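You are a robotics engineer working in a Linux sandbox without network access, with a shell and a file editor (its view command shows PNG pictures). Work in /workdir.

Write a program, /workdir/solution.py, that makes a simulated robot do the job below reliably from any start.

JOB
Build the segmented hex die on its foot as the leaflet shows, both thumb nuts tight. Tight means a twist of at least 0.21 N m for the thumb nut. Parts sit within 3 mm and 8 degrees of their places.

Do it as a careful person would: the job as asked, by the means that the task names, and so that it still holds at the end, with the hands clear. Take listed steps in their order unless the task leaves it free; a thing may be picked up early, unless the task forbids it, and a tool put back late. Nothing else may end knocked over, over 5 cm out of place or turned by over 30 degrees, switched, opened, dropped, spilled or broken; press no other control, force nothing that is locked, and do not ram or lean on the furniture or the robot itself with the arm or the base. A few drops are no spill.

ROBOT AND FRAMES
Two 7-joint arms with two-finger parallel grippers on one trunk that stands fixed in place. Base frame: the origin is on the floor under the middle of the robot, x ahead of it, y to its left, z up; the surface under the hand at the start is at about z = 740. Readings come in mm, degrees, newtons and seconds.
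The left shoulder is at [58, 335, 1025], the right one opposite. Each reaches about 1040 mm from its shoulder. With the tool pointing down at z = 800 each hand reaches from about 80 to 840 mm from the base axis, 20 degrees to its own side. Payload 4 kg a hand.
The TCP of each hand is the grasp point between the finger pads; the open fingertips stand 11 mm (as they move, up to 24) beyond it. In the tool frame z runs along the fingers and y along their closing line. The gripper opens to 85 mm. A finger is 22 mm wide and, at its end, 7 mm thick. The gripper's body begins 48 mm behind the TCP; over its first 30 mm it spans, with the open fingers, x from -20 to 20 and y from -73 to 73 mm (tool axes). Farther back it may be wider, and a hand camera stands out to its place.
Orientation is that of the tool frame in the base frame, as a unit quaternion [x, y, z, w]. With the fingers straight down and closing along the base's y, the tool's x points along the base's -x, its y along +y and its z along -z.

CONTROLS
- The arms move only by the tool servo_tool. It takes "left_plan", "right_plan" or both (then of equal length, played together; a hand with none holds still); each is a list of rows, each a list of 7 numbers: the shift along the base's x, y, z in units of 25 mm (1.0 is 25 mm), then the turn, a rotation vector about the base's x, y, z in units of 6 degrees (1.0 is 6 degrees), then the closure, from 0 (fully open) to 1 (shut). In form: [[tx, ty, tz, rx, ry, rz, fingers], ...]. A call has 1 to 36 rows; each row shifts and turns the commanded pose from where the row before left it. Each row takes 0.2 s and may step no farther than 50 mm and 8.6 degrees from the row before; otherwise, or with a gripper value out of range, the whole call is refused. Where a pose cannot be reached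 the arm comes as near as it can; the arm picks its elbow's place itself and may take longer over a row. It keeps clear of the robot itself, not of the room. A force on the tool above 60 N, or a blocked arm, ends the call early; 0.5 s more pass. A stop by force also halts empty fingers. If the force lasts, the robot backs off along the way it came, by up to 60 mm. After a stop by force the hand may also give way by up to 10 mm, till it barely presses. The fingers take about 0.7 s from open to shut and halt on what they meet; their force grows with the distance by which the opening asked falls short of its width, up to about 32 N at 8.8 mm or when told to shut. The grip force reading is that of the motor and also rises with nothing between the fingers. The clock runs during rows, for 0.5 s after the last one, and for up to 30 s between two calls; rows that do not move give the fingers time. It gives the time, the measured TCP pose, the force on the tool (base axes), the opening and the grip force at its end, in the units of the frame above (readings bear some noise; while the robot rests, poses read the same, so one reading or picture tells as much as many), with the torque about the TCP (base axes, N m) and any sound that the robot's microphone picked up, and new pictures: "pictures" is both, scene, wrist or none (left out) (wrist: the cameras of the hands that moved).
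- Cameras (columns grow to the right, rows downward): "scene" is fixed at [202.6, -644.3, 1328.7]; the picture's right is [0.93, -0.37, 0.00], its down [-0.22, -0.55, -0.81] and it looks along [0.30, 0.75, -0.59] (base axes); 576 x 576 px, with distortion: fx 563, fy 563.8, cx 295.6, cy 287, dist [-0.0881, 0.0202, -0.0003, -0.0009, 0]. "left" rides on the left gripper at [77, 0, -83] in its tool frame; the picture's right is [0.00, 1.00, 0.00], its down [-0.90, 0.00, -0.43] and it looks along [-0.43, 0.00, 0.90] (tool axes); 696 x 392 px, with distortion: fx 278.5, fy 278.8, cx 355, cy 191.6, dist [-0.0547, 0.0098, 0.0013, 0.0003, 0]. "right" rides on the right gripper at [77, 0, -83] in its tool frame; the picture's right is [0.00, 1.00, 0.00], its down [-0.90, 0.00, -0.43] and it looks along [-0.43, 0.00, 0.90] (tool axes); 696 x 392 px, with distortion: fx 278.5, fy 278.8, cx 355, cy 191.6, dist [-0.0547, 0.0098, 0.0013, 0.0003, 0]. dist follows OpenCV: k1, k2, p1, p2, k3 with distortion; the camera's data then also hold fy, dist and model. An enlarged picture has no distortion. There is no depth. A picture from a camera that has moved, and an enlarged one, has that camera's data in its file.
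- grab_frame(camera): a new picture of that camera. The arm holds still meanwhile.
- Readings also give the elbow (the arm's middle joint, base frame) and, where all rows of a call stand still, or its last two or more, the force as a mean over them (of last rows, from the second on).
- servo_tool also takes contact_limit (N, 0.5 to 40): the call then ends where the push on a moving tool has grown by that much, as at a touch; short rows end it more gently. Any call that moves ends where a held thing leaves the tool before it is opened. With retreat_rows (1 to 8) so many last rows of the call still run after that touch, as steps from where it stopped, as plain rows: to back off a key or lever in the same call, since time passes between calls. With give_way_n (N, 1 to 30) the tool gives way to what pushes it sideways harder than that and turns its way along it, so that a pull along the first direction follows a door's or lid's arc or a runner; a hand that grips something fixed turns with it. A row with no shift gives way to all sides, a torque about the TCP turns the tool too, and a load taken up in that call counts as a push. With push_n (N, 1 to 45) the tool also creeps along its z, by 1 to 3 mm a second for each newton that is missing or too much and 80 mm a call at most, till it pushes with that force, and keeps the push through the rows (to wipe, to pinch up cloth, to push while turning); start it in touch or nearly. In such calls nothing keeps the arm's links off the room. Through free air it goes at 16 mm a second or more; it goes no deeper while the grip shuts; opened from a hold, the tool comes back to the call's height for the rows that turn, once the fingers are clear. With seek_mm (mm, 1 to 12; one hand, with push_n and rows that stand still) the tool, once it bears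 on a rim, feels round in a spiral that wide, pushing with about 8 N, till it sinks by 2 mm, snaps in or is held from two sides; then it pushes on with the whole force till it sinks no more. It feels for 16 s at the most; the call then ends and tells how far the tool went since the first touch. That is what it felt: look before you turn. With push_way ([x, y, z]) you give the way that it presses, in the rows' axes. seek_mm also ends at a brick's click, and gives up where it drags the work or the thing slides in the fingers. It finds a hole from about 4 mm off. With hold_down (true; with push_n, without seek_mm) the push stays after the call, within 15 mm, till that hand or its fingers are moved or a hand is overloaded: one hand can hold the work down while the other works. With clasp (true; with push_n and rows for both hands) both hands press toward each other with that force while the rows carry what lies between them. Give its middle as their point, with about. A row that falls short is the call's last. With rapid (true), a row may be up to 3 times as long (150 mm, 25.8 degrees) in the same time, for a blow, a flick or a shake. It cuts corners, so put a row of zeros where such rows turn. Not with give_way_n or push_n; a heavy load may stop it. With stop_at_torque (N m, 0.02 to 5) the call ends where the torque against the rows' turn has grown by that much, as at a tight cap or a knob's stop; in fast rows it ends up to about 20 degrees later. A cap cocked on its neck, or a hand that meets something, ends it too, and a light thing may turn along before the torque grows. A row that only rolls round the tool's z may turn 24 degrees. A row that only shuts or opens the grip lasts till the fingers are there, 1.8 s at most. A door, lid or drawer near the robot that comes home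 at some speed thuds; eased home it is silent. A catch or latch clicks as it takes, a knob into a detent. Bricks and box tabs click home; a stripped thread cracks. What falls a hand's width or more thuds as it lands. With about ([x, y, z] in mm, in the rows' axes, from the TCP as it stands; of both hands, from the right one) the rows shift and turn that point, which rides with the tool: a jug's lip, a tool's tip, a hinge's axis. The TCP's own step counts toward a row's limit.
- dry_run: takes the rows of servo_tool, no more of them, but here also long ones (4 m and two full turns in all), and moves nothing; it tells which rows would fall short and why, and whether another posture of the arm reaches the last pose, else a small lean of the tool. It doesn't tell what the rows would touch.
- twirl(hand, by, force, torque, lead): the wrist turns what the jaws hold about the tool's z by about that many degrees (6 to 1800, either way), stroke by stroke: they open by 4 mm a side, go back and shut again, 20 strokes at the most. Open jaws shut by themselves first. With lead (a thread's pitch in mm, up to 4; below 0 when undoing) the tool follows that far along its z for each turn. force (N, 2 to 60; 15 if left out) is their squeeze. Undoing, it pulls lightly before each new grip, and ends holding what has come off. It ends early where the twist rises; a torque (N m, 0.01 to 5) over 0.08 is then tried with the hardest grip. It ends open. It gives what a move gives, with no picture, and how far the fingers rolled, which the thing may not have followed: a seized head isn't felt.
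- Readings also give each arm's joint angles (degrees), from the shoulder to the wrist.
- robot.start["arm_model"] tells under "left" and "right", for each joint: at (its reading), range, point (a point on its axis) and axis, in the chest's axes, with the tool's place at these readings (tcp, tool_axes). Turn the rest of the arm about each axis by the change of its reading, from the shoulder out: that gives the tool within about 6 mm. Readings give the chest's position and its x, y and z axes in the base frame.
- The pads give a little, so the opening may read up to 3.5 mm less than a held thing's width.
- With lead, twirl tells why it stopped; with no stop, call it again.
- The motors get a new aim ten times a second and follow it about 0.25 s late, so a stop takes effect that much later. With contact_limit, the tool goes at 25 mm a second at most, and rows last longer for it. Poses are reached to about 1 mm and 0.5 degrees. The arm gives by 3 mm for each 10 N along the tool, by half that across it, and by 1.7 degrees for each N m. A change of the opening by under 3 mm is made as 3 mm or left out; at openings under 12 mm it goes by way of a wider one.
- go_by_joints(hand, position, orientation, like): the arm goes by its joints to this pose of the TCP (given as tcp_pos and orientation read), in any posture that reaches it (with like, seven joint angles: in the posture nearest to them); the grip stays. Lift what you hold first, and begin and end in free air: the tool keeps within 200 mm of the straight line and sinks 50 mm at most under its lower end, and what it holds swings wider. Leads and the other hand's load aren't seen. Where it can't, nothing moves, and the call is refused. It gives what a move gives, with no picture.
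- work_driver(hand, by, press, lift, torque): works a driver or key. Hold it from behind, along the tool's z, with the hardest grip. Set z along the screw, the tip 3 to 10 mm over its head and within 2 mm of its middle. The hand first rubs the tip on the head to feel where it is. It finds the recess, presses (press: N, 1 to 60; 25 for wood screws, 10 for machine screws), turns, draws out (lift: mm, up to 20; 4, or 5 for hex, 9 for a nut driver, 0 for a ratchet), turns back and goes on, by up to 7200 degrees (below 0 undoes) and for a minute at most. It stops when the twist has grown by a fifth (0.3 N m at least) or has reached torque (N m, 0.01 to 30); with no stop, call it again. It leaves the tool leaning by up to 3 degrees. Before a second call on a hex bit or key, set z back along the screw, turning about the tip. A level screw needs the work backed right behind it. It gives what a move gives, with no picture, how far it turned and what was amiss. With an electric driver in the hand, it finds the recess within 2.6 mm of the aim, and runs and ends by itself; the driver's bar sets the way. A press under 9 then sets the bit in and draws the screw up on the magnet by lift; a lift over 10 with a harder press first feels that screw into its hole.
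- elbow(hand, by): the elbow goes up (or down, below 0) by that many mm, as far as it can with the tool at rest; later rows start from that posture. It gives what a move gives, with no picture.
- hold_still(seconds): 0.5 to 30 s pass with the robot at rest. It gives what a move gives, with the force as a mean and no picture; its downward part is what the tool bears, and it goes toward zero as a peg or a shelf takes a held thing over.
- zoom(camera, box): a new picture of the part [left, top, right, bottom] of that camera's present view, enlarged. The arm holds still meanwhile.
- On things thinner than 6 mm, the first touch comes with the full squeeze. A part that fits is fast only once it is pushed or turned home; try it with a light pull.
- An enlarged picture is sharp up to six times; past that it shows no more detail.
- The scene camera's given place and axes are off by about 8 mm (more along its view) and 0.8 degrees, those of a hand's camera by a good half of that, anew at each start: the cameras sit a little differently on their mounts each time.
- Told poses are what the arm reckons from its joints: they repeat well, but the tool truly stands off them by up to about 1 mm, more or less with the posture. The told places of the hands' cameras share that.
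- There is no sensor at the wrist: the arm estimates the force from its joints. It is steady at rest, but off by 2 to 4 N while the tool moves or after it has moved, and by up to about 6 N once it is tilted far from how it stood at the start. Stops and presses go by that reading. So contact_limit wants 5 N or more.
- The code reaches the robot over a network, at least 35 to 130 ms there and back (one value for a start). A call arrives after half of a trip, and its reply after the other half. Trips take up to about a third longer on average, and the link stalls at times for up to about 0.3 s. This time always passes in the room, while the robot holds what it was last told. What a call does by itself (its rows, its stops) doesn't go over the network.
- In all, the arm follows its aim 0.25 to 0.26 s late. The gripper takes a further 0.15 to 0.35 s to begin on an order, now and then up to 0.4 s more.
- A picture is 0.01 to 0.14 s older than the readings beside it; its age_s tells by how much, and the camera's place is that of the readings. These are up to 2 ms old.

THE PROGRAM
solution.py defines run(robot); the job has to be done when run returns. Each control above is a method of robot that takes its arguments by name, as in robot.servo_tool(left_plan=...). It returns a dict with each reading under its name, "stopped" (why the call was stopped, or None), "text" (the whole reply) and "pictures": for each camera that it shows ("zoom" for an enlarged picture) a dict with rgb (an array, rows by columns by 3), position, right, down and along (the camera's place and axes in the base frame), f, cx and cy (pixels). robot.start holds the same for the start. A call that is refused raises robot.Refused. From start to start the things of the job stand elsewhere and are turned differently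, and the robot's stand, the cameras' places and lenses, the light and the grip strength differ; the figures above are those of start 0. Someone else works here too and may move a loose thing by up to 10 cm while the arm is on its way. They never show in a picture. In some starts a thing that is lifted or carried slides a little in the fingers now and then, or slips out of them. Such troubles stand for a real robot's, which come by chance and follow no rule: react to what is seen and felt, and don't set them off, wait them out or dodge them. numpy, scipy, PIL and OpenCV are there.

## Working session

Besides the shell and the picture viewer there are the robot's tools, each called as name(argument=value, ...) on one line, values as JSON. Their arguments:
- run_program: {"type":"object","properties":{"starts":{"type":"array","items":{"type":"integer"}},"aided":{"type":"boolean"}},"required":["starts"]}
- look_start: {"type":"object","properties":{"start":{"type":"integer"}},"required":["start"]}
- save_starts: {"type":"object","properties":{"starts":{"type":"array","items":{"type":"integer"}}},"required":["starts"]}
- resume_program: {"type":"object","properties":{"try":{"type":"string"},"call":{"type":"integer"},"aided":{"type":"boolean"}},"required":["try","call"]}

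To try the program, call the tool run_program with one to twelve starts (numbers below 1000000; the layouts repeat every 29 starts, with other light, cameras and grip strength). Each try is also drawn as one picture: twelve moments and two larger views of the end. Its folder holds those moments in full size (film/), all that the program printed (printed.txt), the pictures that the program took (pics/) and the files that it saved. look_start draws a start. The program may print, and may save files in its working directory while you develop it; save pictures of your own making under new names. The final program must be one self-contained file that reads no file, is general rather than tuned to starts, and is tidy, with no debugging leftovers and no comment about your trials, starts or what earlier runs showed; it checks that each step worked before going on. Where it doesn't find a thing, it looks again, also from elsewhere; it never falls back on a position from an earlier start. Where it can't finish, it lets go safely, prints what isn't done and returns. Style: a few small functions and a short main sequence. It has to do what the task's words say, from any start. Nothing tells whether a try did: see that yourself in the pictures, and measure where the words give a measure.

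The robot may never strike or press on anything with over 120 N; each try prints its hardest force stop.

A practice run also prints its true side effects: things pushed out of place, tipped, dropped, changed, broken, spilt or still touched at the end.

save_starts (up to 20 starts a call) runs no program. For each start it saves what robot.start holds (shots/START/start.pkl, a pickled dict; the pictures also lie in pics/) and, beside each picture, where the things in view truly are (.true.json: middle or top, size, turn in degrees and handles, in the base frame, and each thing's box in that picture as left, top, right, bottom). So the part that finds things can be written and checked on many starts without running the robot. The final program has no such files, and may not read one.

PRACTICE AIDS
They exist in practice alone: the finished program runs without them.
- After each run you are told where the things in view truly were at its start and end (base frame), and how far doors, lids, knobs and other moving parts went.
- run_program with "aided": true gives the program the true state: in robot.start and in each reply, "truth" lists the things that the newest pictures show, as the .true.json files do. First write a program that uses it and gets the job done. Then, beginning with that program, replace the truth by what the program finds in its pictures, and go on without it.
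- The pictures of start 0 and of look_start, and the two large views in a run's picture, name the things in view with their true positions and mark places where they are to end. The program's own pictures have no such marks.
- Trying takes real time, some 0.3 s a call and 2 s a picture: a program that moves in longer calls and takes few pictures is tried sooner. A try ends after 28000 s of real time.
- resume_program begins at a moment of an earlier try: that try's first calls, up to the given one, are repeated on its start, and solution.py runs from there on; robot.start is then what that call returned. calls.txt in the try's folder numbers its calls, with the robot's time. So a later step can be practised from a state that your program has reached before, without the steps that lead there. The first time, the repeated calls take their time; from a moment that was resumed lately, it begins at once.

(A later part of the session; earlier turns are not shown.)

run_program(starts=[46,47,48,20,21,22,23,24,25,26,27,28], aided=false)

```text
start 46: the program ran to its end; ended at 1207 s after 587 calls; force stops 0; side effects: none; picture: runs/029_start46/film.png
truly, at the start (base frame, mm): carbide segment middle [536.0, -368.0, 770.0], turned -81.0 degrees; carbide segment middle [602.0, -109.0, 770.0], turned -56.0 degrees; carbide segment middle [516.0, -310.0, 770.0], turned -83.0 degrees; carbide segment middle [536.0, 12.0, 770.0], turned 84.0 degrees; carbide segment middle [354.0, -327.0, 747.0], turned 142.0 degrees; carbide segment middle [597.0, -400.0, 770.0], turned 151.0 degrees; stress ring middle [514.0, 109.0, 765.0], turned -21.0 degrees; hexagon setting bar middle [587.0, -241.0, 782.0], turned 59.0 degrees; face washer middle [372.0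, -92.0, 755.0], turned 35.0 degrees; clamp plate middle [593.0, 60.0, 764.0], turned -90.0 degrees; thumb nut middle [360.0, -25.0, 751.0], turned -132.0 degrees; thumb nut middle [395.0, -160.0, 760.0], turned -171.0 degrees; die foot middle [505.0, -140.0, 794.0], turned -90.0 degrees; hex die board middle [505.0, -140.0, 750.0], turned -90.0 degrees; hex die leaflet middle [795.0, -38.0, 873.0], turned -95.0 degrees
truly, at the end (base frame, mm): carbide segment middle [520.0, -148.0, 786.0], turned -31.0 degrees; carbide segment middle [520.0, -131.0, 786.0], turned 29.0 degrees; carbide segment middle [505.0, -157.0, 786.0], turned -91.0 degrees; carbide segment middle [490.0, -131.0, 786.0], turned 149.0 degrees; carbide segment middle [490.0, -147.0, 786.0], turned -151.0 degrees; carbide segment middle [505.0, -123.0, 786.0], turned 90.0 degrees; stress ring middle [505.0, -140.0, 789.0], turned -38.0 degrees; hexagon setting bar middle [505.0, -140.0, 806.0], turned 89.0 degrees; face washer middle [505.0, -140.0, 808.0], turned 107.0 degrees; clamp plate middle [505.0, -140.0, 818.0], turned -91.0 degrees; thumb nut middle [505.0, -190.0, 830.0], turned -51.0 degrees; thumb nut middle [506.0, -90.0, 830.0], turned 154.0 degrees
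The die is built and both thumb nuts are tight.

start 47: the program ran to its end; ended at 1334 s after 624 calls; force stops 0; side effects: none; picture: runs/029_start47/film.png
truly, at the start (base frame, mm): carbide segment middle [616.0, -179.0, 770.0], turned -14.0 degrees; carbide segment middle [534.0, -153.0, 770.0], turned 93.0 degrees; carbide segment middle [467.0, 153.0, 770.0], turned 110.0 degrees; carbide segment middle [394.0, 24.0, 770.0], turned 115.0 degrees; carbide segment middle [623.0, -125.0, 770.0], turned 74.0 degrees; carbide segment middle [345.0, -174.0, 748.0], turned 83.0 degrees; stress ring middle [379.0, 135.0, 765.0], turned 139.0 degrees; hexagon setting bar middle [531.0, -68.0, 782.0], turned -152.0 degrees; face washer middle [377.0, 288.0, 756.0], turned -132.0 degrees; clamp plate middle [593.0, 260.0, 764.0], turned -90.0 degrees; thumb nut middle [591.0, 164.0, 760.0], turned 80.0 degrees; thumb nut middle [484.0, 314.0, 760.0], turned -18.0 degrees; die foot middle [505.0, 60.0, 794.0], turned -90.0 degrees; hex die board middle [505.0, 60.0, 750.0], turned -90.0 degrees; hex die leaflet middle [803.0, 30.0, 873.0], turned -94.0 degrees
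truly, at the end (base frame, mm): carbide segment middle [520.0, 52.0, 786.0], turned -31.0 degrees; carbide segment middle [505.0, 78.0, 786.0], turned 91.0 degrees; carbide segment middle [520.0, 69.0, 786.0], turned 30.0 degrees; carbide segment middle [490.0, 69.0, 786.0], turned 149.0 degrees; carbide segment middle [504.0, 43.0, 786.0], turned -91.0 degrees; carbide segment middle [489.0, 52.0, 786.0], turned -152.0 degrees; stress ring middle [505.0, 61.0, 789.0], turned 138.0 degrees; hexagon setting bar middle [505.0, 60.0, 806.0], turned -150.0 degrees; face washer middle [505.0, 61.0, 808.0], turned -147.0 degrees; clamp plate middle [505.0, 60.0, 818.0], turned -90.0 degrees; thumb nut middle [505.0, 110.0, 830.0], turned 35.0 degrees; thumb nut middle [504.0, 10.0, 830.0], turned -75.0 degrees; cloth middle [626.0, -620.0, 761.0], its own corners [[536.0, -705.0, 750.0], [536.0, -599.0, 747.0], [704.0, -614.0, 741.0], [638.0, -723.0, 746.0]], 23% lying open
Trying again: the stress ring is no longer where it was.
The die is built and both thumb nuts are tight.

start 48: the program ran to its end; ended at 1221 s after 593 calls; force stops 0; side effects: none; picture: runs/029_start48/film.png
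truly, at the start (base frame, mm): carbide segment middle [520.0, 202.0, 770.0], turned 159.0 degrees; carbide segment middle [577.0, -180.0, 770.0], turned 125.0 degrees; carbide segment middle [363.0, -229.0, 758.0], turned 45.0 degrees; carbide segment middle [342.0, -284.0, 747.0], turned -90.0 degrees; carbide segment middle [536.0, -155.0, 770.0], turned 73.0 degrees; carbide segment middle [440.0, -61.0, 770.0], turned 7.0 degrees; stress ring middle [609.0, -91.0, 765.0], turned -75.0 degrees; hexagon setting bar middle [536.0, -218.0, 782.0], turned -83.0 degrees; face washer middle [413.0, 54.0, 756.0], turned 37.0 degrees; clamp plate middle [593.0, 210.0, 764.0], turned -90.0 degrees; thumb nut middle [381.0, -64.0, 760.0], turned -174.0 degrees; thumb nut middle [620.0, 91.0, 760.0], turned 136.0 degrees; hex die leaflet middle [793.0, 111.0, 873.0], turned -83.0 degrees; die foot middle [505.0, 10.0, 794.0], turned -90.0 degrees; hex die board middle [505.0, 10.0, 750.0], turned -90.0 degrees
truly, at the end (base frame, mm): carbide segment middle [490.0, 19.0, 786.0], turned 150.0 degrees; carbide segment middle [520.0, 19.0, 786.0], turned 29.0 degrees; carbide segment middle [505.0, -7.0, 786.0], turned -91.0 degrees; carbide segment middle [520.0, 2.0, 786.0], turned -31.0 degrees; stress ring middle [505.0, 10.0, 789.0], turned -58.0 degrees; hexagon setting bar middle [505.0, 10.0, 806.0], turned -90.0 degrees; face washer middle [505.0, 10.0, 808.0], turned 21.0 degrees; clamp plate middle [504.0, 10.0, 818.0], turned -91.0 degrees; thumb nut middle [505.0, 60.0, 830.0], turned 143.0 degrees; thumb nut middle [504.0, -40.0, 830.0], turned 88.0 degrees; cloth middle [626.0, -670.0, 761.0], its own corners [[536.0, -755.0, 750.0], [536.0, -649.0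, 747.0], [704.0, -665.0, 741.0], [638.0, -773.0, 746.0]], 23% lying open
Trying again: the stress ring is no longer where it was.
The die is built and both thumb nuts are tight.

start 20: the program ran to its end; ended at 1459 s after 655 calls; force stops 0; side effects: none; picture: runs/029_start20/film.png
truly, at the start (base frame, mm): carbide segment middle [291.0, -87.0, 747.0], turned -94.0 degrees; carbide segment middle [514.0, -364.0, 770.0], turned -135.0 degrees; carbide segment middle [564.0, -350.0, 770.0], turned -146.0 degrees; carbide segment middle [458.0, -419.0, 770.0], turned 116.0 degrees; carbide segment middle [537.0, -86.0, 770.0], turned -126.0 degrees; carbide segment middle [316.0, -132.0, 758.0], turned 145.0 degrees; stress ring middle [332.0, 158.0, 760.0], turned 103.0 degrees; hexagon setting bar middle [359.0, -60.0, 782.0], turned 86.0 degrees; face washer middle [442.0, 154.0, 755.0], turned 32.0 degrees; clamp plate middle [543.0, 60.0, 764.0], turned -90.0 degrees; thumb nut middle [414.0, -13.0, 760.0], turned 28.0 degrees; thumb nut middle [336.0, -1.0, 760.0], turned 15.0 degrees; hex die leaflet middle [727.0, -107.0, 873.0], turned -91.0 degrees; die foot middle [455.0, -140.0, 794.0], turned -90.0 degrees; hex die board middle [455.0, -140.0, 750.0], turned -90.0 degrees
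truly, at the end (base frame, mm): carbide segment middle [440.0, -149.0, 786.0], turned -150.0 degrees; carbide segment middle [470.0, -132.0, 786.0], turned 28.0 degrees; carbide segment middle [440.0, -131.0, 786.0], turned 149.0 degrees; carbide segment middle [470.0, -149.0, 786.0], turned -30.0 degrees; stress ring middle [455.0, -140.0, 789.0], turned 74.0 degrees; hexagon setting bar middle [452.0, -142.0, 831.0], turned 38.0 degrees; face washer middle [455.0, -139.0, 808.0], turned 5.0 degrees; clamp plate middle [454.0, -140.0, 818.0], turned -90.0 degrees; thumb nut middle [455.0, -90.0, 830.0], turned 2.0 degrees; thumb nut middle [455.0, -190.0, 830.0], turned 8.0 degrees; cloth middle [576.0, -820.0, 761.0], its own corners [[486.0, -905.0, 750.0], [486.0, -799.0, 747.0], [654.0, -815.0, 741.0], [588.0, -923.0, 746.0]], 23% lying open
Trying again: the segment has left the fingers.
Trying again: the segment has turned in the fingers.
Trying again: the clamp plate sits badly in the fingers.
Trying again: the clamp plate has left the fingers.
The die is built and both thumb nuts are tight.

start 21: the program ran to its end; ended at 1400 s after 638 calls; force stops 0; side effects: none; picture: runs/029_start21/film.png
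truly, at the start (base frame, mm): carbide segment middle [655.0, -145.0, 748.0], turned -90.0 degrees; carbide segment middle [407.0, -61.0, 770.0], turned 131.0 degrees; carbide segment middle [527.0, -372.0, 770.0], turned -108.0 degrees; carbide segment middle [505.0, -38.0, 770.0], turned 105.0 degrees; carbide segment middle [412.0, -201.0, 770.0], turned 111.0 degrees; carbide segment middle [540.0, -417.0, 770.0], turned -164.0 degrees; stress ring middle [410.0, 51.0, 765.0], turned 134.0 degrees; hexagon setting bar middle [400.0, -462.0, 750.0], turned 15.0 degrees; face washer middle [500.0, 16.0, 756.0], turned -171.0 degrees; clamp plate middle [593.0, 60.0, 764.0], turned -90.0 degrees; thumb nut middle [438.0, 148.0, 760.0], turned 117.0 degrees; thumb nut middle [580.0, -194.0, 760.0], turned 30.0 degrees; die foot middle [505.0, -140.0, 794.0], turned -90.0 degrees; hex die board middle [505.0, -140.0, 750.0], turned -90.0 degrees; hex die leaflet middle [776.0, -22.0, 873.0], turned -91.0 degrees
truly, at the end (base frame, mm): carbide segment middle [490.0, -148.0, 786.0], turned -152.0 degrees; carbide segment middle [490.0, -130.0, 786.0], turned 148.0 degrees; carbide segment middle [520.0, -131.0, 786.0], turned 30.0 degrees; carbide segment middle [520.0, -148.0, 786.0], turned -31.0 degrees; stress ring middle [505.0, -140.0, 789.0], turned 105.0 degrees; hexagon setting bar middle [505.0, -140.0, 806.0], turned -31.0 degrees; face washer middle [505.0, -140.0, 808.0], turned 172.0 degrees; clamp plate middle [505.0, -140.0, 818.0], turned -90.0 degrees; thumb nut middle [505.0, -190.0, 830.0], turned 71.0 degrees; thumb nut middle [506.0, -90.0, 830.0], turned 13.0 degrees
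Trying again: the segment has turned in the fingers.
The die is built and both thumb nuts are tight.

start 22: the program ran to its end; ended at 1315 s after 615 calls; force stops 0; side effects: none; picture: runs/029_start22/film.png
truly, at the start (base frame, mm): carbide segment middle [583.0, -66.0, 770.0], turned -49.0 degrees; carbide segment middle [498.0, -134.0, 770.0], turned -20.0 degrees; carbide segment middle [549.0, -117.0, 770.0], turned 156.0 degrees; carbide segment middle [471.0, -264.0, 748.0], turned 159.0 degrees; carbide segment middle [528.0, -204.0, 770.0], turned -129.0 degrees; carbide segment middle [567.0, 19.0, 770.0], turned 178.0 degrees; stress ring middle [334.0, 69.0, 765.0], turned -123.0 degrees; hexagon setting bar middle [359.0, -19.0, 782.0], turned 175.0 degrees; face washer middle [376.0, 204.0, 756.0], turned -102.0 degrees; clamp plate middle [543.0, 260.0, 764.0], turned -90.0 degrees; thumb nut middle [477.0, 162.0, 760.0], turned 76.0 degrees; thumb nut middle [548.0, 71.0, 760.0], turned -88.0 degrees; die foot middle [455.0, 60.0, 794.0], turned -90.0 degrees; hex die board middle [455.0, 60.0, 750.0], turned -90.0 degrees; hex die leaflet middle [747.0, 67.0, 873.0], turned -86.0 degrees
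truly, at the end (base frame, mm): carbide segment middle [455.0, 78.0, 786.0], turned 90.0 degrees; carbide segment middle [440.0, 70.0, 786.0], turned 149.0 degrees; carbide segment middle [455.0, 43.0, 786.0], turned -91.0 degrees; carbide segment middle [440.0, 52.0, 786.0], turned -151.0 degrees; carbide segment middle [470.0, 52.0, 786.0], turned -31.0 degrees; carbide segment middle [470.0, 69.0, 786.0], turned 30.0 degrees; stress ring middle [455.0, 60.0, 789.0], turned -109.0 degrees; hexagon setting bar middle [454.0, 61.0, 806.0], turned -151.0 degrees; face washer middle [455.0, 60.0, 808.0], turned -93.0 degrees; clamp plate middle [455.0, 60.0, 818.0], turned -90.0 degrees; thumb nut middle [455.0, 110.0, 830.0], turned 39.0 degrees; thumb nut middle [454.0, 10.0, 830.0], turned -132.0 degrees; cloth middle [576.0, -620.0, 761.0], its own corners [[486.0, -705.0, 750.0], [486.0, -599.0, 747.0], [654.0, -614.0, 741.0], [588.0, -723.0, 746.0]], 23% lying open
Trying again: the segment has left the fingers.
The die is built and both thumb nuts are tight.

start 23: the program ran to its end; ended at 1247 s after 604 calls; force stops 0; side effects: none; picture: runs/029_start23/film.png
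truly, at the start (base frame, mm): carbide segment middle [300.0, -53.0, 747.0], turned -43.0 degrees; carbide segment middle [450.0, -275.0, 770.0], turned 80.0 degrees; carbide segment middle [327.0, -245.0, 770.0], turned 175.0 degrees; carbide segment middle [354.0, 72.0, 770.0], turned 22.0 degrees; carbide segment middle [405.0, -148.0, 770.0], turned 171.0 degrees; carbide segment middle [509.0, -276.0, 770.0], turned -18.0 degrees; stress ring middle [551.0, 61.0, 765.0], turned 47.0 degrees; hexagon setting bar middle [387.0, -37.0, 782.0], turned -7.0 degrees; face washer middle [352.0, 276.0, 756.0], turned 64.0 degrees; clamp plate middle [543.0, 210.0, 764.0], turned -90.0 degrees; thumb nut middle [537.0, -51.0, 760.0], turned -169.0 degrees; thumb nut middle [443.0, 263.0, 760.0], turned -15.0 degrees; die foot middle [455.0, 10.0, 794.0], turned -90.0 degrees; hex die board middle [455.0, 10.0, 750.0], turned -90.0 degrees; hex die leaflet middle [713.0, 116.0, 873.0], turned -91.0 degrees
truly, at the end (base frame, mm): carbide segment middle [440.0, 2.0, 786.0], turned -149.0 degrees; carbide segment middle [470.0, 18.0, 786.0], turned 29.0 degrees; carbide segment middle [455.0, 28.0, 786.0], turned 90.0 degrees; carbide segment middle [470.0, 1.0, 786.0], turned -31.0 degrees; carbide segment middle [440.0, 19.0, 786.0], turned 149.0 degrees; carbide segment middle [455.0, -7.0, 786.0], turned -90.0 degrees; stress ring middle [455.0, 10.0, 789.0], turned 31.0 degrees; hexagon setting bar middle [455.0, 11.0, 806.0], turned 30.0 degrees; face washer middle [455.0, 10.0, 808.0], turned 48.0 degrees; clamp plate middle [455.0, 10.0, 818.0], turned -91.0 degrees; thumb nut middle [455.0, 60.0, 830.0], turned 161.0 degrees; thumb nut middle [455.0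, -40.0, 830.0], turned -55.0 degrees; cloth middle [576.0, -670.0, 761.0], its own corners [[486.0, -755.0, 750.0], [486.0, -649.0, 747.0], [654.0, -664.0, 741.0], [588.0, -773.0, 746.0]], 23% lying open
The die is built and both thumb nuts are tight.

start 24: the program ran to its end; ended at 1302 s after 616 calls; force stops 0; side effects: none; picture: runs/029_start24/film.png
truly, at the start (base frame, mm): carbide segment middle [475.0, -63.0, 770.0], turned 35.0 degrees; carbide segment middle [381.0, -47.0, 770.0], turned -121.0 degrees; carbide segment middle [346.0, 118.0, 770.0], turned 165.0 degrees; carbide segment middle [543.0, -137.0, 770.0], turned -17.0 degrees; carbide segment middle [540.0, -188.0, 770.0], turned 138.0 degrees; carbide segment middle [327.0, -76.0, 770.0], turned 70.0 degrees; stress ring middle [443.0, 270.0, 765.0], turned 146.0 degrees; hexagon setting bar middle [499.0, 151.0, 782.0], turned -83.0 degrees; face washer middle [334.0, 288.0, 756.0], turned -112.0 degrees; clamp plate middle [543.0, 260.0, 764.0], turned -90.0 degrees; thumb nut middle [574.0, 39.0, 760.0], turned 52.0 degrees; thumb nut middle [356.0, 21.0, 760.0], turned 73.0 degrees; die foot middle [455.0, 60.0, 794.0], turned -90.0 degrees; hex die board middle [455.0, 60.0, 750.0], turned -90.0 degrees; hex die leaflet middle [749.0, 89.0, 873.0], turned -90.0 degrees
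truly, at the end (base frame, mm): carbide segment middle [455.0, 78.0, 786.0], turned 89.0 degrees; carbide segment middle [470.0, 52.0, 786.0], turned -30.0 degrees; carbide segment middle [440.0, 69.0, 786.0], turned 150.0 degrees; carbide segment middle [470.0, 69.0, 786.0], turned 30.0 degrees; carbide segment middle [455.0, 43.0, 786.0], turned -91.0 degrees; carbide segment middle [440.0, 52.0, 786.0], turned -151.0 degrees; stress ring middle [455.0, 60.0, 789.0], turned 119.0 degrees; hexagon setting bar middle [454.0, 61.0, 806.0], turned -90.0 degrees; face washer middle [455.0, 61.0, 808.0], turned -130.0 degrees; clamp plate middle [455.0, 60.0, 818.0], turned -91.0 degrees; thumb nut middle [454.0, 10.0, 830.0], turned 19.0 degrees; thumb nut middle [455.0, 110.0, 830.0], turned 78.0 degrees; cloth middle [576.0, -620.0, 761.0], its own corners [[486.0, -705.0, 750.0], [486.0, -599.0, 747.0], [654.0, -615.0, 741.0], [588.0, -723.0, 746.0]], 23% lying open
The die is built and both thumb nuts are tight.

start 25: the program ran to its end; ended at 1417 s after 663 calls; force stops 0; side effects: none; picture: runs/029_start25/film.png
truly, at the start (base frame, mm): carbide segment middle [362.0, -309.0, 770.0], turned -169.0 degrees; carbide segment middle [310.0, -107.0, 770.0], turned -151.0 degrees; carbide segment middle [414.0, -326.0, 770.0], turned 133.0 degrees; carbide segment middle [498.0, 15.0, 770.0], turned 56.0 degrees; carbide segment middle [244.0, -196.0, 748.0], turned 90.0 degrees; carbide segment middle [436.0, -147.0, 770.0], turned 12.0 degrees; stress ring middle [265.0, 114.0, 762.0], turned 97.0 degrees; hexagon setting bar middle [566.0, -220.0, 750.0], turned -78.0 degrees; face washer middle [326.0, 223.0, 756.0],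 turned 12.0 degrees; clamp plate middle [493.0, 160.0, 764.0], turned -90.0 degrees; thumb nut middle [329.0, -6.0, 760.0], turned 45.0 degrees; thumb nut middle [417.0, 114.0, 760.0], turned -42.0 degrees; die foot middle [405.0, -40.0, 794.0], turned -90.0 degrees; hex die board middle [405.0, -40.0, 750.0], turned -90.0 degrees; hex die leaflet middle [714.0, -69.0, 873.0], turned -96.0 degrees
truly, at the end (base frame, mm): carbide segment middle [420.0, -48.0, 786.0], turned -31.0 degrees; carbide segment middle [420.0, -31.0, 786.0], turned 30.0 degrees; carbide segment middle [404.0, -22.0, 786.0], turned 91.0 degrees; carbide segment middle [390.0, -31.0, 786.0], turned 150.0 degrees; carbide segment middle [390.0, -48.0, 786.0], turned -150.0 degrees; carbide segment middle [406.0, -57.0, 786.0], turned -90.0 degrees; stress ring middle [405.0, -40.0, 789.0], turned 39.0 degrees; hexagon setting bar middle [405.0, -40.0, 806.0], turned -151.0 degrees; face washer middle [405.0, -40.0, 808.0], turned 0.0 degrees; clamp plate middle [406.0, -39.0, 818.0], turned -90.0 degrees; thumb nut middle [405.0, -90.0, 830.0], turned 27.0 degrees; thumb nut middle [406.0, 10.0, 830.0], turned -63.0 degrees; cloth middle [526.0, -720.0, 761.0], its own corners [[436.0, -805.0, 750.0], [436.0, -699.0, 747.0], [604.0, -714.0, 741.0], [538.0, -823.0, 746.0]], 23% lying open
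Trying again: the clamp plate has left the fingers.
The die is built and both thumb nuts are tight.

start 26: the program ran to its end; ended at 1408 s after 486 calls; force stops 0; side effects: none; picture: runs/029_start26/film.png
truly, at the start (base frame, mm): carbide segment middle [381.0, -175.0, 770.0], turned -135.0 degrees; carbide segment middle [327.0, -108.0, 770.0], turned -115.0 degrees; carbide segment middle [391.0, -410.0, 747.0], turned 180.0 degrees; carbide segment middle [561.0, -190.0, 770.0], turned -170.0 degrees; carbide segment middle [545.0, -109.0, 770.0], turned 138.0 degrees; carbide segment middle [438.0, -202.0, 770.0], turned -50.0 degrees; stress ring middle [344.0, -37.0, 765.0], turned -54.0 degrees; hexagon setting bar middle [486.0, -276.0, 782.0], turned 63.0 degrees; face washer middle [474.0, 38.0, 756.0], turned -175.0 degrees; clamp plate middle [543.0, 110.0, 764.0], turned -90.0 degrees; thumb nut middle [429.0, 216.0, 754.0], turned 180.0 degrees; thumb nut middle [380.0, 140.0, 760.0], turned 21.0 degrees; die foot middle [455.0, -90.0, 794.0], turned -90.0 degrees; hex die board middle [455.0, -90.0, 750.0], turned -90.0 degrees; hex die leaflet middle [704.0, -12.0, 873.0], turned -91.0 degrees
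truly, at the end (base frame, mm): carbide segment middle [471.0, -82.0, 786.0], turned 29.0 degrees; carbide segment middle [469.0, -99.0, 786.0], turned -31.0 degrees; carbide segment middle [454.0, -73.0, 786.0], turned 91.0 degrees; carbide segment middle [605.0, -222.0, 759.0], turned -122.0 degrees; carbide segment middle [439.0, -82.0, 786.0], turned 151.0 degrees; carbide segment middle [454.0, -107.0, 786.0], turned -90.0 degrees; stress ring middle [344.0, -37.0, 765.0], turned -54.0 degrees; hexagon setting bar middle [486.0, -276.0, 782.0], turned 63.0 degrees; face washer middle [474.0, 38.0, 756.0], turned -175.0 degrees; clamp plate middle [543.0, 110.0, 764.0], turned -90.0 degrees; thumb nut middle [429.0, 216.0, 754.0], turned 180.0 degrees; thumb nut middle [380.0, 140.0, 760.0], turned 21.0 degrees; cloth middle [576.0, -770.0, 761.0], its own corners [[486.0, -855.0, 750.0], [486.0, -749.0, 747.0], [654.0, -764.0, 741.0], [588.0, -873.0, 746.0]], 23% lying open
Trying again: the segment has left the fingers.
Trying again: the segment has turned in the fingers.
Trying again: no segment is to be seen.
Trying again: no segment is to be seen.
Trying again: no segment is to be seen.
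Not done: segment, stress ring, hex bar, washer, clamp plate, thumb nut, thumb nut.

start 27: the program ran to its end; ended at 1392 s after 643 calls; force stops 0; side effects: none; picture: runs/029_start27/film.png
truly, at the start (base frame, mm): carbide segment middle [285.0, 142.0, 770.0], turned 84.0 degrees; carbide segment middle [463.0, -270.0, 770.0], turned 43.0 degrees; carbide segment middle [283.0, -99.0, 770.0], turned 17.0 degrees; carbide segment middle [399.0, -276.0, 770.0], turned 24.0 degrees; carbide segment middle [246.0, -215.0, 748.0], turned -90.0 degrees; carbide segment middle [523.0, -159.0, 770.0], turned 5.0 degrees; stress ring middle [268.0, 37.0, 763.0], turned -38.0 degrees; hexagon setting bar middle [372.0, 65.0, 782.0], turned 129.0 degrees; face washer middle [331.0, 256.0, 754.0], turned 117.0 degrees; clamp plate middle [493.0, 160.0, 764.0], turned -90.0 degrees; thumb nut middle [419.0, 273.0, 754.0], turned 1.0 degrees; thumb nut middle [280.0, -50.0, 760.0], turned 94.0 degrees; die foot middle [405.0, -40.0, 794.0], turned -90.0 degrees; hex die board middle [405.0, -40.0, 750.0], turned -90.0 degrees; hex die leaflet middle [706.0, 43.0, 873.0], turned -94.0 degrees
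truly, at the end (base frame, mm): carbide segment middle [390.0, -31.0, 786.0], turned 150.0 degrees; carbide segment middle [405.0, -23.0, 786.0], turned 90.0 degrees; carbide segment middle [420.0, -31.0, 786.0], turned 30.0 degrees; carbide segment middle [405.0, -57.0, 786.0], turned -90.0 degrees; carbide segment middle [390.0, -49.0, 786.0], turned -150.0 degrees; carbide segment middle [420.0, -48.0, 786.0], turned -31.0 degrees; stress ring middle [405.0, -39.0, 789.0], turned -111.0 degrees; hexagon setting bar middle [405.0, -40.0, 806.0], turned 150.0 degrees; face washer middle [405.0, -40.0, 808.0], turned -35.0 degrees; clamp plate middle [405.0, -40.0, 818.0], turned -91.0 degrees; thumb nut middle [405.0, -90.0, 830.0], turned 89.0 degrees; thumb nut middle [406.0, 10.0, 830.0], turned 86.0 degrees; cloth middle [526.0, -720.0, 761.0], its own corners [[436.0, -805.0, 750.0], [436.0, -699.0, 747.0], [604.0, -714.0, 741.0], [538.0, -823.0, 746.0]], 23% lying open
Trying again: the segment has turned in the fingers.
Trying again: the segment has turned in the fingers.
The die is built and both thumb nuts are tight.

start 28: the program ran to its end; ended at 1313 s after 610 calls; force stops 0; side effects: none; picture: runs/029_start28/film.png
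truly, at the start (base frame, mm): carbide segment middle [763.0, -32.0, 747.0], turned -83.0 degrees; carbide segment middle [544.0, -241.0, 770.0], turned -30.0 degrees; carbide segment middle [675.0, -350.0, 770.0], turned 66.0 degrees; carbide segment middle [539.0, 94.0, 770.0], turned 107.0 degrees; carbide segment middle [618.0, -413.0, 747.0], turned -165.0 degrees; carbide segment middle [502.0, -416.0, 747.0], turned -169.0 degrees; stress ring middle [466.0, -148.0, 762.0], turned 84.0 degrees; hexagon setting bar middle [495.0, -70.0, 782.0], turned -89.0 degrees; face washer middle [585.0, 26.0, 756.0], turned -158.0 degrees; clamp plate middle [693.0, 110.0, 764.0], turned -90.0 degrees; thumb nut middle [723.0, -199.0, 760.0], turned -148.0 degrees; thumb nut middle [601.0, 94.0, 760.0], turned -105.0 degrees; die foot middle [605.0, -90.0, 794.0], turned -90.0 degrees; hex die board middle [605.0, -90.0, 750.0], turned -90.0 degrees; hex die leaflet middle [882.0, -186.0, 873.0], turned -94.0 degrees
truly, at the end (base frame, mm): carbide segment middle [590.0, -98.0, 786.0], turned -150.0 degrees; carbide segment middle [621.0, -82.0, 786.0], turned 29.0 degrees; carbide segment middle [605.0, -107.0, 786.0], turned -90.0 degrees; carbide segment middle [590.0, -81.0, 786.0], turned 150.0 degrees; carbide segment middle [620.0, -99.0, 786.0], turned -30.0 degrees; carbide segment middle [606.0, -72.0, 786.0], turned 90.0 degrees; stress ring middle [605.0, -89.0, 789.0], turned 23.0 degrees; hexagon setting bar middle [606.0, -90.0, 806.0], turned -90.0 degrees; face washer middle [606.0, -90.0, 808.0], turned -171.0 degrees; clamp plate middle [605.0, -90.0, 818.0], turned -90.0 degrees; thumb nut middle [605.0, -140.0, 830.0], turned -161.0 degrees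; thumb nut middle [606.0, -40.0, 830.0], turned -133.0 degrees
Trying again: the segment is no longer where it was.
Trying again: the clamp plate has left the fingers.
The die is built and both thumb nuts are tight.
```

View /workdir/runs/029_start20/film.png

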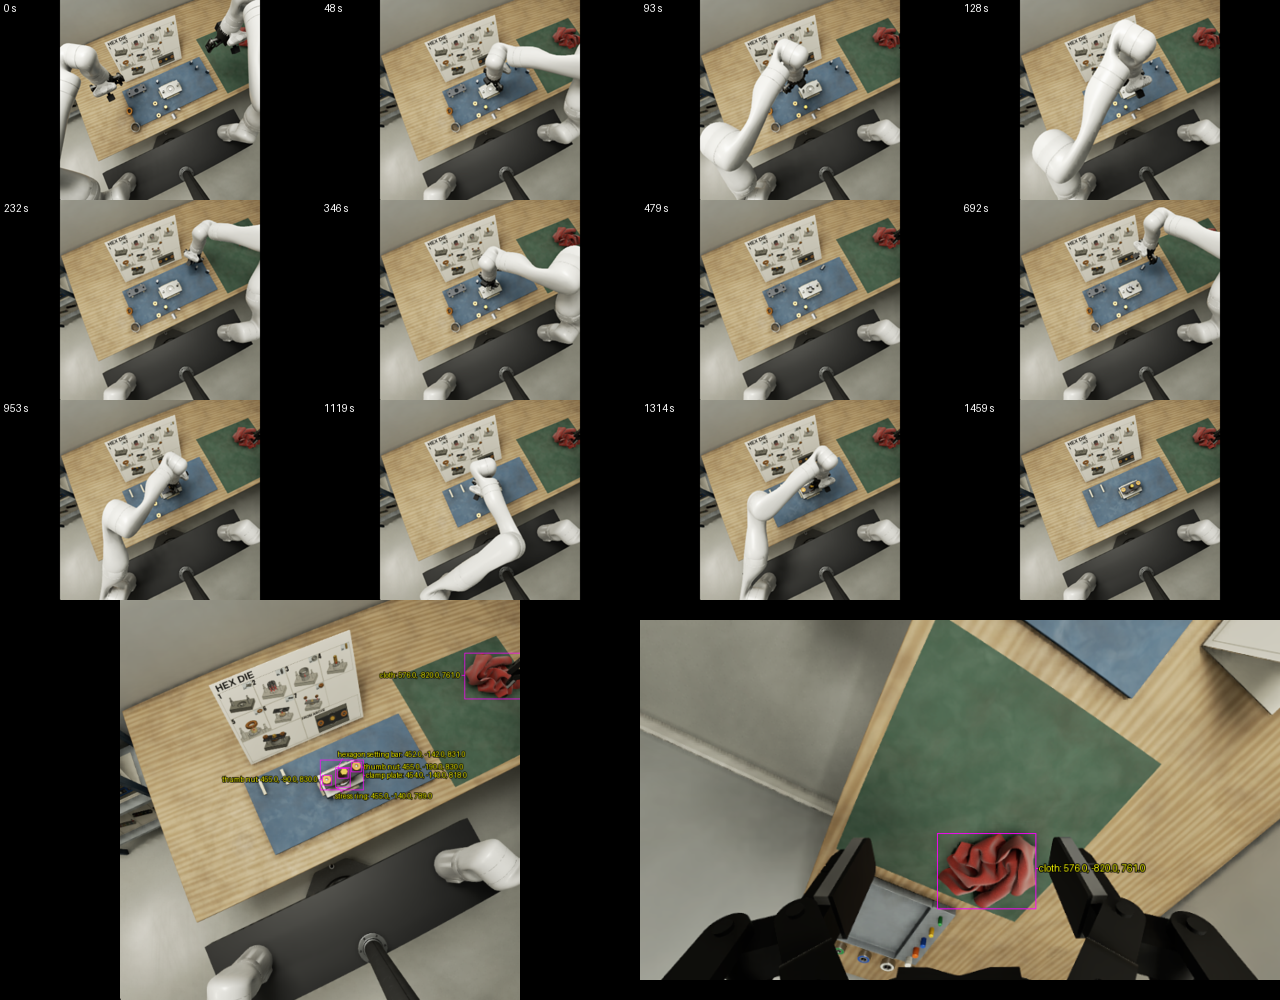

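View /workdir/runs/029_start26/film.png

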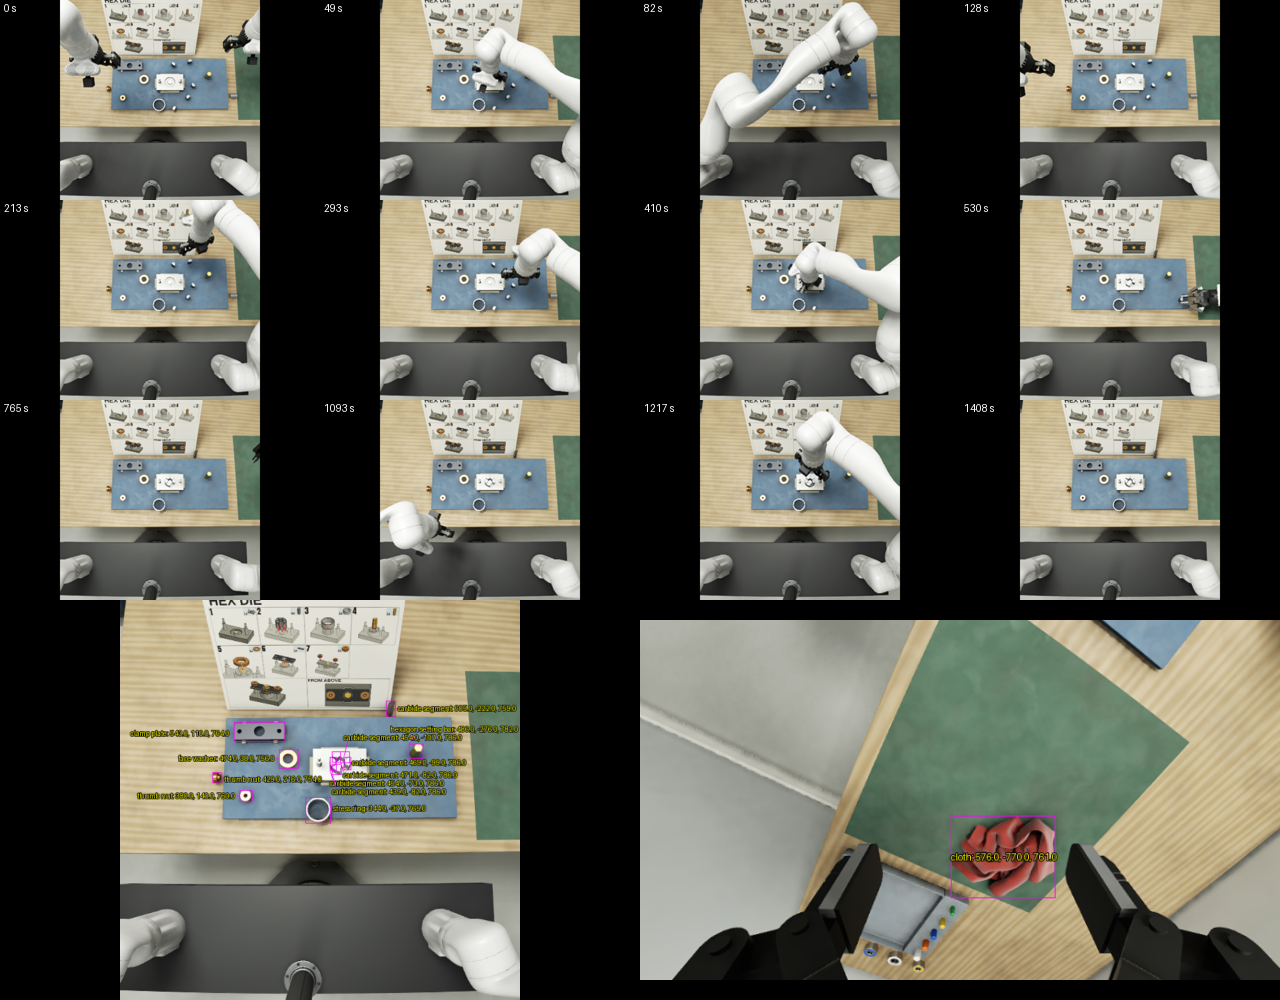

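```bash
cd /workdir && ls runs/029_start20 runs/029_start20/film && ls runs/029_start20/pics | wc -l && sed -n 1,5p runs/029_start20/calls.txt | cut -c1-250; cat tmp/dbg.py
```

```text
runs/029_start20:
calls.txt
film
film.png
pics
printed.txt
solution.py

runs/029_start20/film:
00_0s.png
01_48s.png
02_93s.png
03_128s.png
04_232s.png
05_346s.png
06_479s.png
07_692s.png
08_953s.png
09_1119s.png
10_1314s.png
11_1459s.png
308
1 0.1 s zoom
2 7.7 s go_by_joints
3 9.9 s go_by_joints
4 15.6 s go_by_joints
5 21.2 s go_by_joints

import pickle, time, base64, traceback
np.set_printoptions(precision=2,suppress=True,linewidth=200)
NOTES=open('notes.txt','w'); LOG=[]; CALLS=[0]; T0=time.time(); STATE=None
def fmt(a):
    if isinstance(a,(float,np.floating)): return '%.2f'%a
    if isinstance(a,(tuple,list)): return '('+' '.join(map(fmt,a))+')'
    return str(a)
def note(*a,draw=None):
    print('[%d]'%CALLS[0],*map(fmt,a),file=NOTES,flush=True)
    if draw:
        v,S,T=draw; im=v.rgb.copy()
        for u,w in v.project(moved(T,S.points[v.shown(S,T)])): cv2.circle(im,(int(u*4),int(w*4)),3,(255,0,0),-1,cv2.LINE_AA,2)
        cv2.imwrite('d%04d_%s.jpg'%(CALLS[0],a[0].replace(' ','')),im[...,::-1])
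def things(ts): return [(PARTS.index(t.part),t.pose,t.evidence,t.share) for t in ts]
def snapshot(bench,hands,step,action):
    st=dict(call=CALLS[0],foot=bench.foot,leaflet=bench.leaflet,tightened=set(bench.tightened),action=action.__name__,loads=[things([h.load] if h.load else []) for h in hands],loose=things(bench.loose),built=dict(zip(bench.built,things(bench.built.values()))),hands=[(h.mount,h.bias,h.closure,h.aim,h.offsets.copy(),h.weights.copy()) for h in hands])
    LOG.append(dict(tag='state',**st)); note('== step',step,action.__name__,'clock',hands[0].robot.last['clock'],'real %.0f cpu %.0f'%(time.time()-T0,time.process_time()))
    if time.time()-T0>CAP: raise Done
    return ORDER(bench,hands,step)
class Done(BaseException): pass
def ORDER(bench,hands,step): return step
CAP=6000
def restored(hands):
    if STATE is None: return None
    st=pickle.loads(base64.b64decode(STATE)); b=Bench(st['foot'])
    if st['leaflet'] is not None: b.stand_leaflet(st['leaflet'])
    b.loose=[Thing(PARTS[k],*r) for k,*r in st['loose']]; b.built={s:Thing(PARTS[k],*r) for s,(k,*r) in st['built'].items()}
    for h,r in zip(hands,st['hands']): h.mount,h.bias,h.closure,h.aim,h.offsets,h.weights=r; h.read(h.reply)
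    for k,*r in st.get('astray',[]): b.loose.append(Thing(PARTS[k],*r))
    for h,l in zip(hands,st.get('loads',[])):
        for k,*r in l: h.load=Thing(PARTS[k],*r)
    b.tightened=st.get('tightened',set()); CALLS[0]=st['call']+2
    return b
class Proxy:
    def __init__(s,r):
        s.r=r; s.start=s.last=dict(r.start); s.Refused=r.Refused; s.f=open('trace.txt','w')
        if STATE: s.start['pictures']={c:r.grab_frame(camera=c)['pictures'][c] for c in ('left','right')}
    def __getattr__(s,n):
        def call(**k):
            try: r=getattr(s.r,n)(**k)
            except s.r.Refused as e: note('REFUSED',n,e); raise
            CALLS[0]+=1
            if 'heard' in r.get('text',''): note('HEARD',[l for l in r['text'].split('\n') if 'heard' in l])
            if n not in('zoom','grab_frame','dry_run'):
                s.last=r; side=k.get('hand') or ('left' if 'left_plan' in k else 'right'); plan=np.array(k.get(side+'_plan',[[0]*7]))
                s.f.write('%d %s %s rows%d d%s c%.2f %s -> %s F%s gap%.1f j%s %s\n'%(CALLS[0],n,side[0],len(plan),plan[:,:3].sum(0)*25,plan[-1,6],{a:b for a,b in k.items() if a not in(side+'_plan','hand','like','orientation')},r[side+'_tcp_pos'],r[side+'_contact_force'],r[side+'_finger_gap'],np.round(r[side+'_joint angles']).astype(int),r['stopped'] or ''))
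                extra=[l for l in r['text'].split('\n') if not l.startswith(('left_','right_','clock','chest','stopped')) and 'joints allow' not in l]
                if extra: s.f.write('      '+' | '.join(extra)+'\n')
                s.f.flush()
            return r
        return call
_view=Hand.view
def _logged(self,point,span):
    v=_view(self,point,span)
    LOG.append(dict(tag='view',call=CALLS[0],side=self.side,f=v.focal,c=v.centre,tool=v.tool,mount=v.mount,gap=v.gap,point=point,load=self.load and (PARTS.index(self.load.part),self.load.pose,self.gap)))
    return v
Hand.view=_logged
_run=run
def run(robot):
    try: _run(Proxy(robot))
    except Done: pass
    except Exception: print(traceback.format_exc()[-700:])
    finally: pickle.dump(LOG,open('log.pkl','wb')); print('end real %.0f cpu %.0f calls %d mem %d'%(time.time()-T0,time.process_time(),CALLS[0],__import__('resource').getrusage(0).ru_maxrss/1024))
```

```bash
cd /workdir && ls runs/029_start20/pics | grep png | tail -60 | tr '\n' ' '; echo; ls runs/029_start26/pics | grep png | tail -110 | tr '\n' ' '; echo; cat runs/029_start20/printed.txt; sed -n 470,600p runs/029_start20/calls.txt | tr '\n' ';'; ls tmp/*.py
```

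```text
329_zoom.png 332_zoom.png 335_zoom.png 341_zoom.png 343_zoom.png 350_zoom.png 353_zoom.png 356_zoom.png 361_zoom.png 363_zoom.png 374_zoom.png 376_zoom.png 382_zoom.png 384_zoom.png 391_zoom.png 396_zoom.png 399_zoom.png 406_zoom.png 408_zoom.png 410_zoom.png 412_zoom.png 415_zoom.png 420_zoom.png 422_zoom.png 430_zoom.png 432_zoom.png 437_zoom.png 439_zoom.png 442_zoom.png 448_zoom.png 450_zoom.png 457_zoom.png 459_zoom.png 461_zoom.png 463_zoom.png 466_zoom.png 471_zoom.png 473_zoom.png 479_zoom.png 480_zoom.png 485_zoom.png 487_zoom.png 489_zoom.png 491_zoom.png 494_zoom.png 499_zoom.png 501_zoom.png 551_zoom.png 553_zoom.png 594_zoom.png 596_zoom.png 598_zoom.png 600_zoom.png 603_zoom.png 608_zoom.png 613_zoom.png 662_zoom.png 664_zoom.png 703_zoom.png 705_zoom.png 
262_zoom.png 263_zoom.png 265_zoom.png 273_zoom.png 275_zoom.png 278_zoom.png 280_zoom.png 283_zoom.png 288_zoom.png 290_zoom.png 302_zoom.png 304_zoom.png 306_zoom.png 307_zoom.png 312_zoom.png 313_zoom.png 317_zoom.png 318_zoom.png 324_zoom.png 325_zoom.png 328_zoom.png 329_zoom.png 332_zoom.png 333_zoom.png 335_zoom.png 337_zoom.png 340_zoom.png 341_zoom.png 344_zoom.png 345_zoom.png 348_zoom.png 349_zoom.png 353_zoom.png 354_zoom.png 359_zoom.png 360_zoom.png 363_zoom.png 364_zoom.png 368_zoom.png 370_zoom.png 372_zoom.png 374_zoom.png 376_zoom.png 378_zoom.png 381_zoom.png 382_zoom.png 386_zoom.png 387_zoom.png 391_zoom.png 392_zoom.png 398_zoom.png 399_zoom.png 403_zoom.png 404_zoom.png 406_zoom.png 407_zoom.png 409_zoom.png 411_zoom.png 414_zoom.png 415_zoom.png 418_zoom.png 419_zoom.png 422_zoom.png 423_zoom.png 427_zoom.png 428_zoom.png 432_zoom.png 433_zoom.png 437_zoom.png 438_zoom.png 442_zoom.png 444_zoom.png 446_zoom.png 449_zoom.png 451_zoom.png 453_zoom.png 456_zoom.png 457_zoom.png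 460_zoom.png 461_zoom.png 463_zoom.png 464_zoom.png 470_zoom.png 471_zoom.png 475_zoom.png 476_zoom.png 480_zoom.png 481_zoom.png 483_zoom.png 486_zoom.png 489_zoom.png 490_zoom.png 494_zoom.png 495_zoom.png 498_zoom.png 499_zoom.png 504_zoom.png 505_zoom.png 508_zoom.png 509_zoom.png 512_zoom.png 513_zoom.png 516_zoom.png 518_zoom.png 520_zoom.png 523_zoom.png 528_zoom.png 530_zoom.png 533_zoom.png 535_zoom.png 
Trying again: the segment has left the fingers.
Trying again: the segment has turned in the fingers.
Trying again: the clamp plate sits badly in the fingers.
Trying again: the clamp plate has left the fingers.
The die is built and both thumb nuts are tight.
470 1024.8 s servo_tool;471 1026.4 s servo_tool;472 1027.6 s servo_tool;473 1032.3 s servo_tool;474 1033.5 s servo_tool;475 1037.3 s servo_tool;476 1039.0 s servo_tool;477 1040.2 s servo_tool;478 1044.8 s servo_tool;479 1046.0 s servo_tool;480 1049.7 s servo_tool;481 1051.4 s servo_tool;482 1052.8 s servo_tool;483 1057.5 s servo_tool;484 1058.7 s servo_tool;485 1062.3 s servo_tool;486 1064.0 s servo_tool;487 1065.6 s servo_tool;488 1070.3 s servo_tool;489 1071.8 s servo_tool;490 1075.6 s servo_tool;491 1077.3 s servo_tool;492 1078.5 s servo_tool;493 1083.1 s servo_tool;494 1084.6 s servo_tool;495 1088.2 s servo_tool;496 1089.9 s servo_tool;497 1091.1 s servo_tool;498 1095.8 s servo_tool;499 1097.0 s servo_tool;500 1098.5 s servo_tool;501 1101.2 s go_by_joints;502 1102.8 s servo_tool;503 1102.9 s zoom;504 1108.7 s go_by_joints;505 1108.8 s zoom;506 1111.0 s servo_tool;507 1112.5 s go_by_joints;508 1114.9 s servo_tool;509 1115.7 s servo_tool;510 1117.8 s servo_tool;511 1119.1 s servo_tool;512 1120.3 s servo_tool;513 1125.0 s servo_tool;514 1126.2 s servo_tool;515 1129.8 s servo_tool;516 1131.5 s servo_tool;517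 1132.7 s servo_tool;518 1137.3 s servo_tool;519 1138.5 s servo_tool;520 1142.2 s servo_tool;521 1143.9 s servo_tool;522 1145.3 s servo_tool;523 1150.1 s servo_tool;524 1151.6 s servo_tool;525 1155.2 s servo_tool;526 1156.9 s servo_tool;527 1158.1 s servo_tool;528 1163.5 s servo_tool;529 1165.4 s servo_tool;530 1169.2 s servo_tool;531 1170.8 s servo_tool;532 1172.2 s servo_tool;533 1177.7 s servo_tool;534 1179.6 s servo_tool;535 1183.4 s servo_tool;536 1185.1 s servo_tool;537 1186.5 s servo_tool;538 1187.8 s servo_tool;539 1188.9 s servo_tool;540 1190.5 s servo_tool;541 1193.4 s go_by_joints;542 1195.8 s go_by_joints;543 1197.4 s servo_tool;544 1197.5 s zoom;545 1203.3 s go_by_joints;546 1203.4 s zoom;547 1206.2 s go_by_joints;548 1206.2 s zoom;549 1212.0 s go_by_joints;550 1212.1 s zoom;551 1214.3 s go_by_joints;552 1216.1 s servo_tool;553 1216.2 s zoom;554 1217.0 s servo_tool;555 1219.2 s servo_tool;556 1220.4 s servo_tool;557 1222.2 s servo_tool;558 1222.3 s zoom;559 1225.3 s servo_tool;560 1226.3 s servo_tool;561 1227.5 s go_by_joints;562 1228.5 s servo_tool;563 1228.6 s zoom;564 1229.7 s servo_tool;565 1232.4 s servo_tool;566 1233.6 s servo_tool;567 1234.4 s servo_tool;568 1238.8 s servo_tool;569 1240.0 s servo_tool;570 1245.0 s servo_tool;571 1246.2 s servo_tool;572 1251.0 s servo_tool;573 1252.4 s servo_tool;574 1253.6 s servo_tool;575 1258.7 s servo_tool;576 1259.8 s servo_tool;577 1264.2 s servo_tool;578 1265.5 s servo_tool;579 1266.7 s servo_tool;580 1271.8 s servo_tool;581 1273.0 s servo_tool;582 1277.9 s servo_tool;583 1279.3 s servo_tool;584 1280.5 s servo_tool;585 1285.6 s servo_tool;586 1288.3 s servo_tool;587 1292.6 s servo_tool;588 1294.0 s servo_tool;589 1295.2 s servo_tool;590 1300.2 s servo_tool;591 1301.4 s servo_tool;592 1305.6 s servo_tool;593 1307.1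 s servo_tool;594 1308.5 s servo_tool;595 1313.5 s servo_tool;596 1314.7 s servo_tool;597 1319.0 s servo_tool;598 1320.3 s servo_tool;599 1321.7 s servo_tool;600 1326.8 s servo_tool;tmp/ba0.py
tmp/base0.py
tmp/collect.py
tmp/dbg.py
tmp/e1.py
tmp/e2.py
tmp/e20.py
tmp/e21.py
tmp/e22.py
tmp/ed.py
tmp/ik0.py
tmp/kin0.py
tmp/lib.py
tmp/lib_old.py
tmp/lint.py
tmp/meas.py
tmp/meas2.py
tmp/mkmodes.py
tmp/models0.py
tmp/modes.py
tmp/moved.py
tmp/noise.py
tmp/slides.py
tmp/solution_final_a.py
tmp/t1.py
tmp/t10.py
tmp/t11.py
tmp/t12.py
tmp/t13.py
tmp/t14.py
tmp/t15.py
tmp/t15o.py
tmp/t16.py
tmp/t17.py
tmp/t18.py
tmp/t19.py
tmp/t2.py
tmp/t20.py
tmp/t20o.py
tmp/t21.py
tmp/t22.py
tmp/t23.py
tmp/t24.py
tmp/t25.py
tmp/t26.py
tmp/t27.py
tmp/t28.py
tmp/t29.py
tmp/t3.py
tmp/t30.py
tmp/t31.py
tmp/t4.py
tmp/t5.py
tmp/t6.py
tmp/t7.py
tmp/t8.py
tmp/t9.py
tmp/v.py
tmp/x1.py
tmp/x2.py
tmp/x3.py
tmp/x4.py
tmp/x5.py
tmp/x6.py
tmp/x7.py
tmp/x9.py
```

```bash
cd /workdir && cat > tmp/sheet.py <<'E'
import sys,cv2,numpy as np
d,out,cols,w=sys.argv[1],sys.argv[2],int(sys.argv[3]),int(sys.argv[4]); ns=sys.argv[5:]
ims=[]
for n in ns:
    im=cv2.imread('%s/pics/%03d_zoom.png'%(d,int(n))); im=cv2.resize(im,(w,w*392//696),interpolation=cv2.INTER_AREA)
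    cv2.putText(im,n,(4,18),0,0.6,(0,0,255),2); ims.append(im)
while len(ims)%cols: ims.append(ims[0]*0)
cv2.imwrite(out,np.vstack([np.hstack(ims[i:i+cols]) for i in range(0,len(ims),cols)]))
E
python tmp/sheet.py runs/029_start20 tmp/s20.png 4 400 430 432 437 439 442 448 450 457 459 461 463 466 471 473 479 480 485 487 489 491 494 499 501 551; python tmp/sheet.py runs/029_start26 tmp/s26.png 4 400 $(ls runs/029_start26/pics | grep zoom.png | sed 's/_zoom.png//' | awk '$1>=228 && $1<=306' | tail -24)
```

```text
(no output)
```

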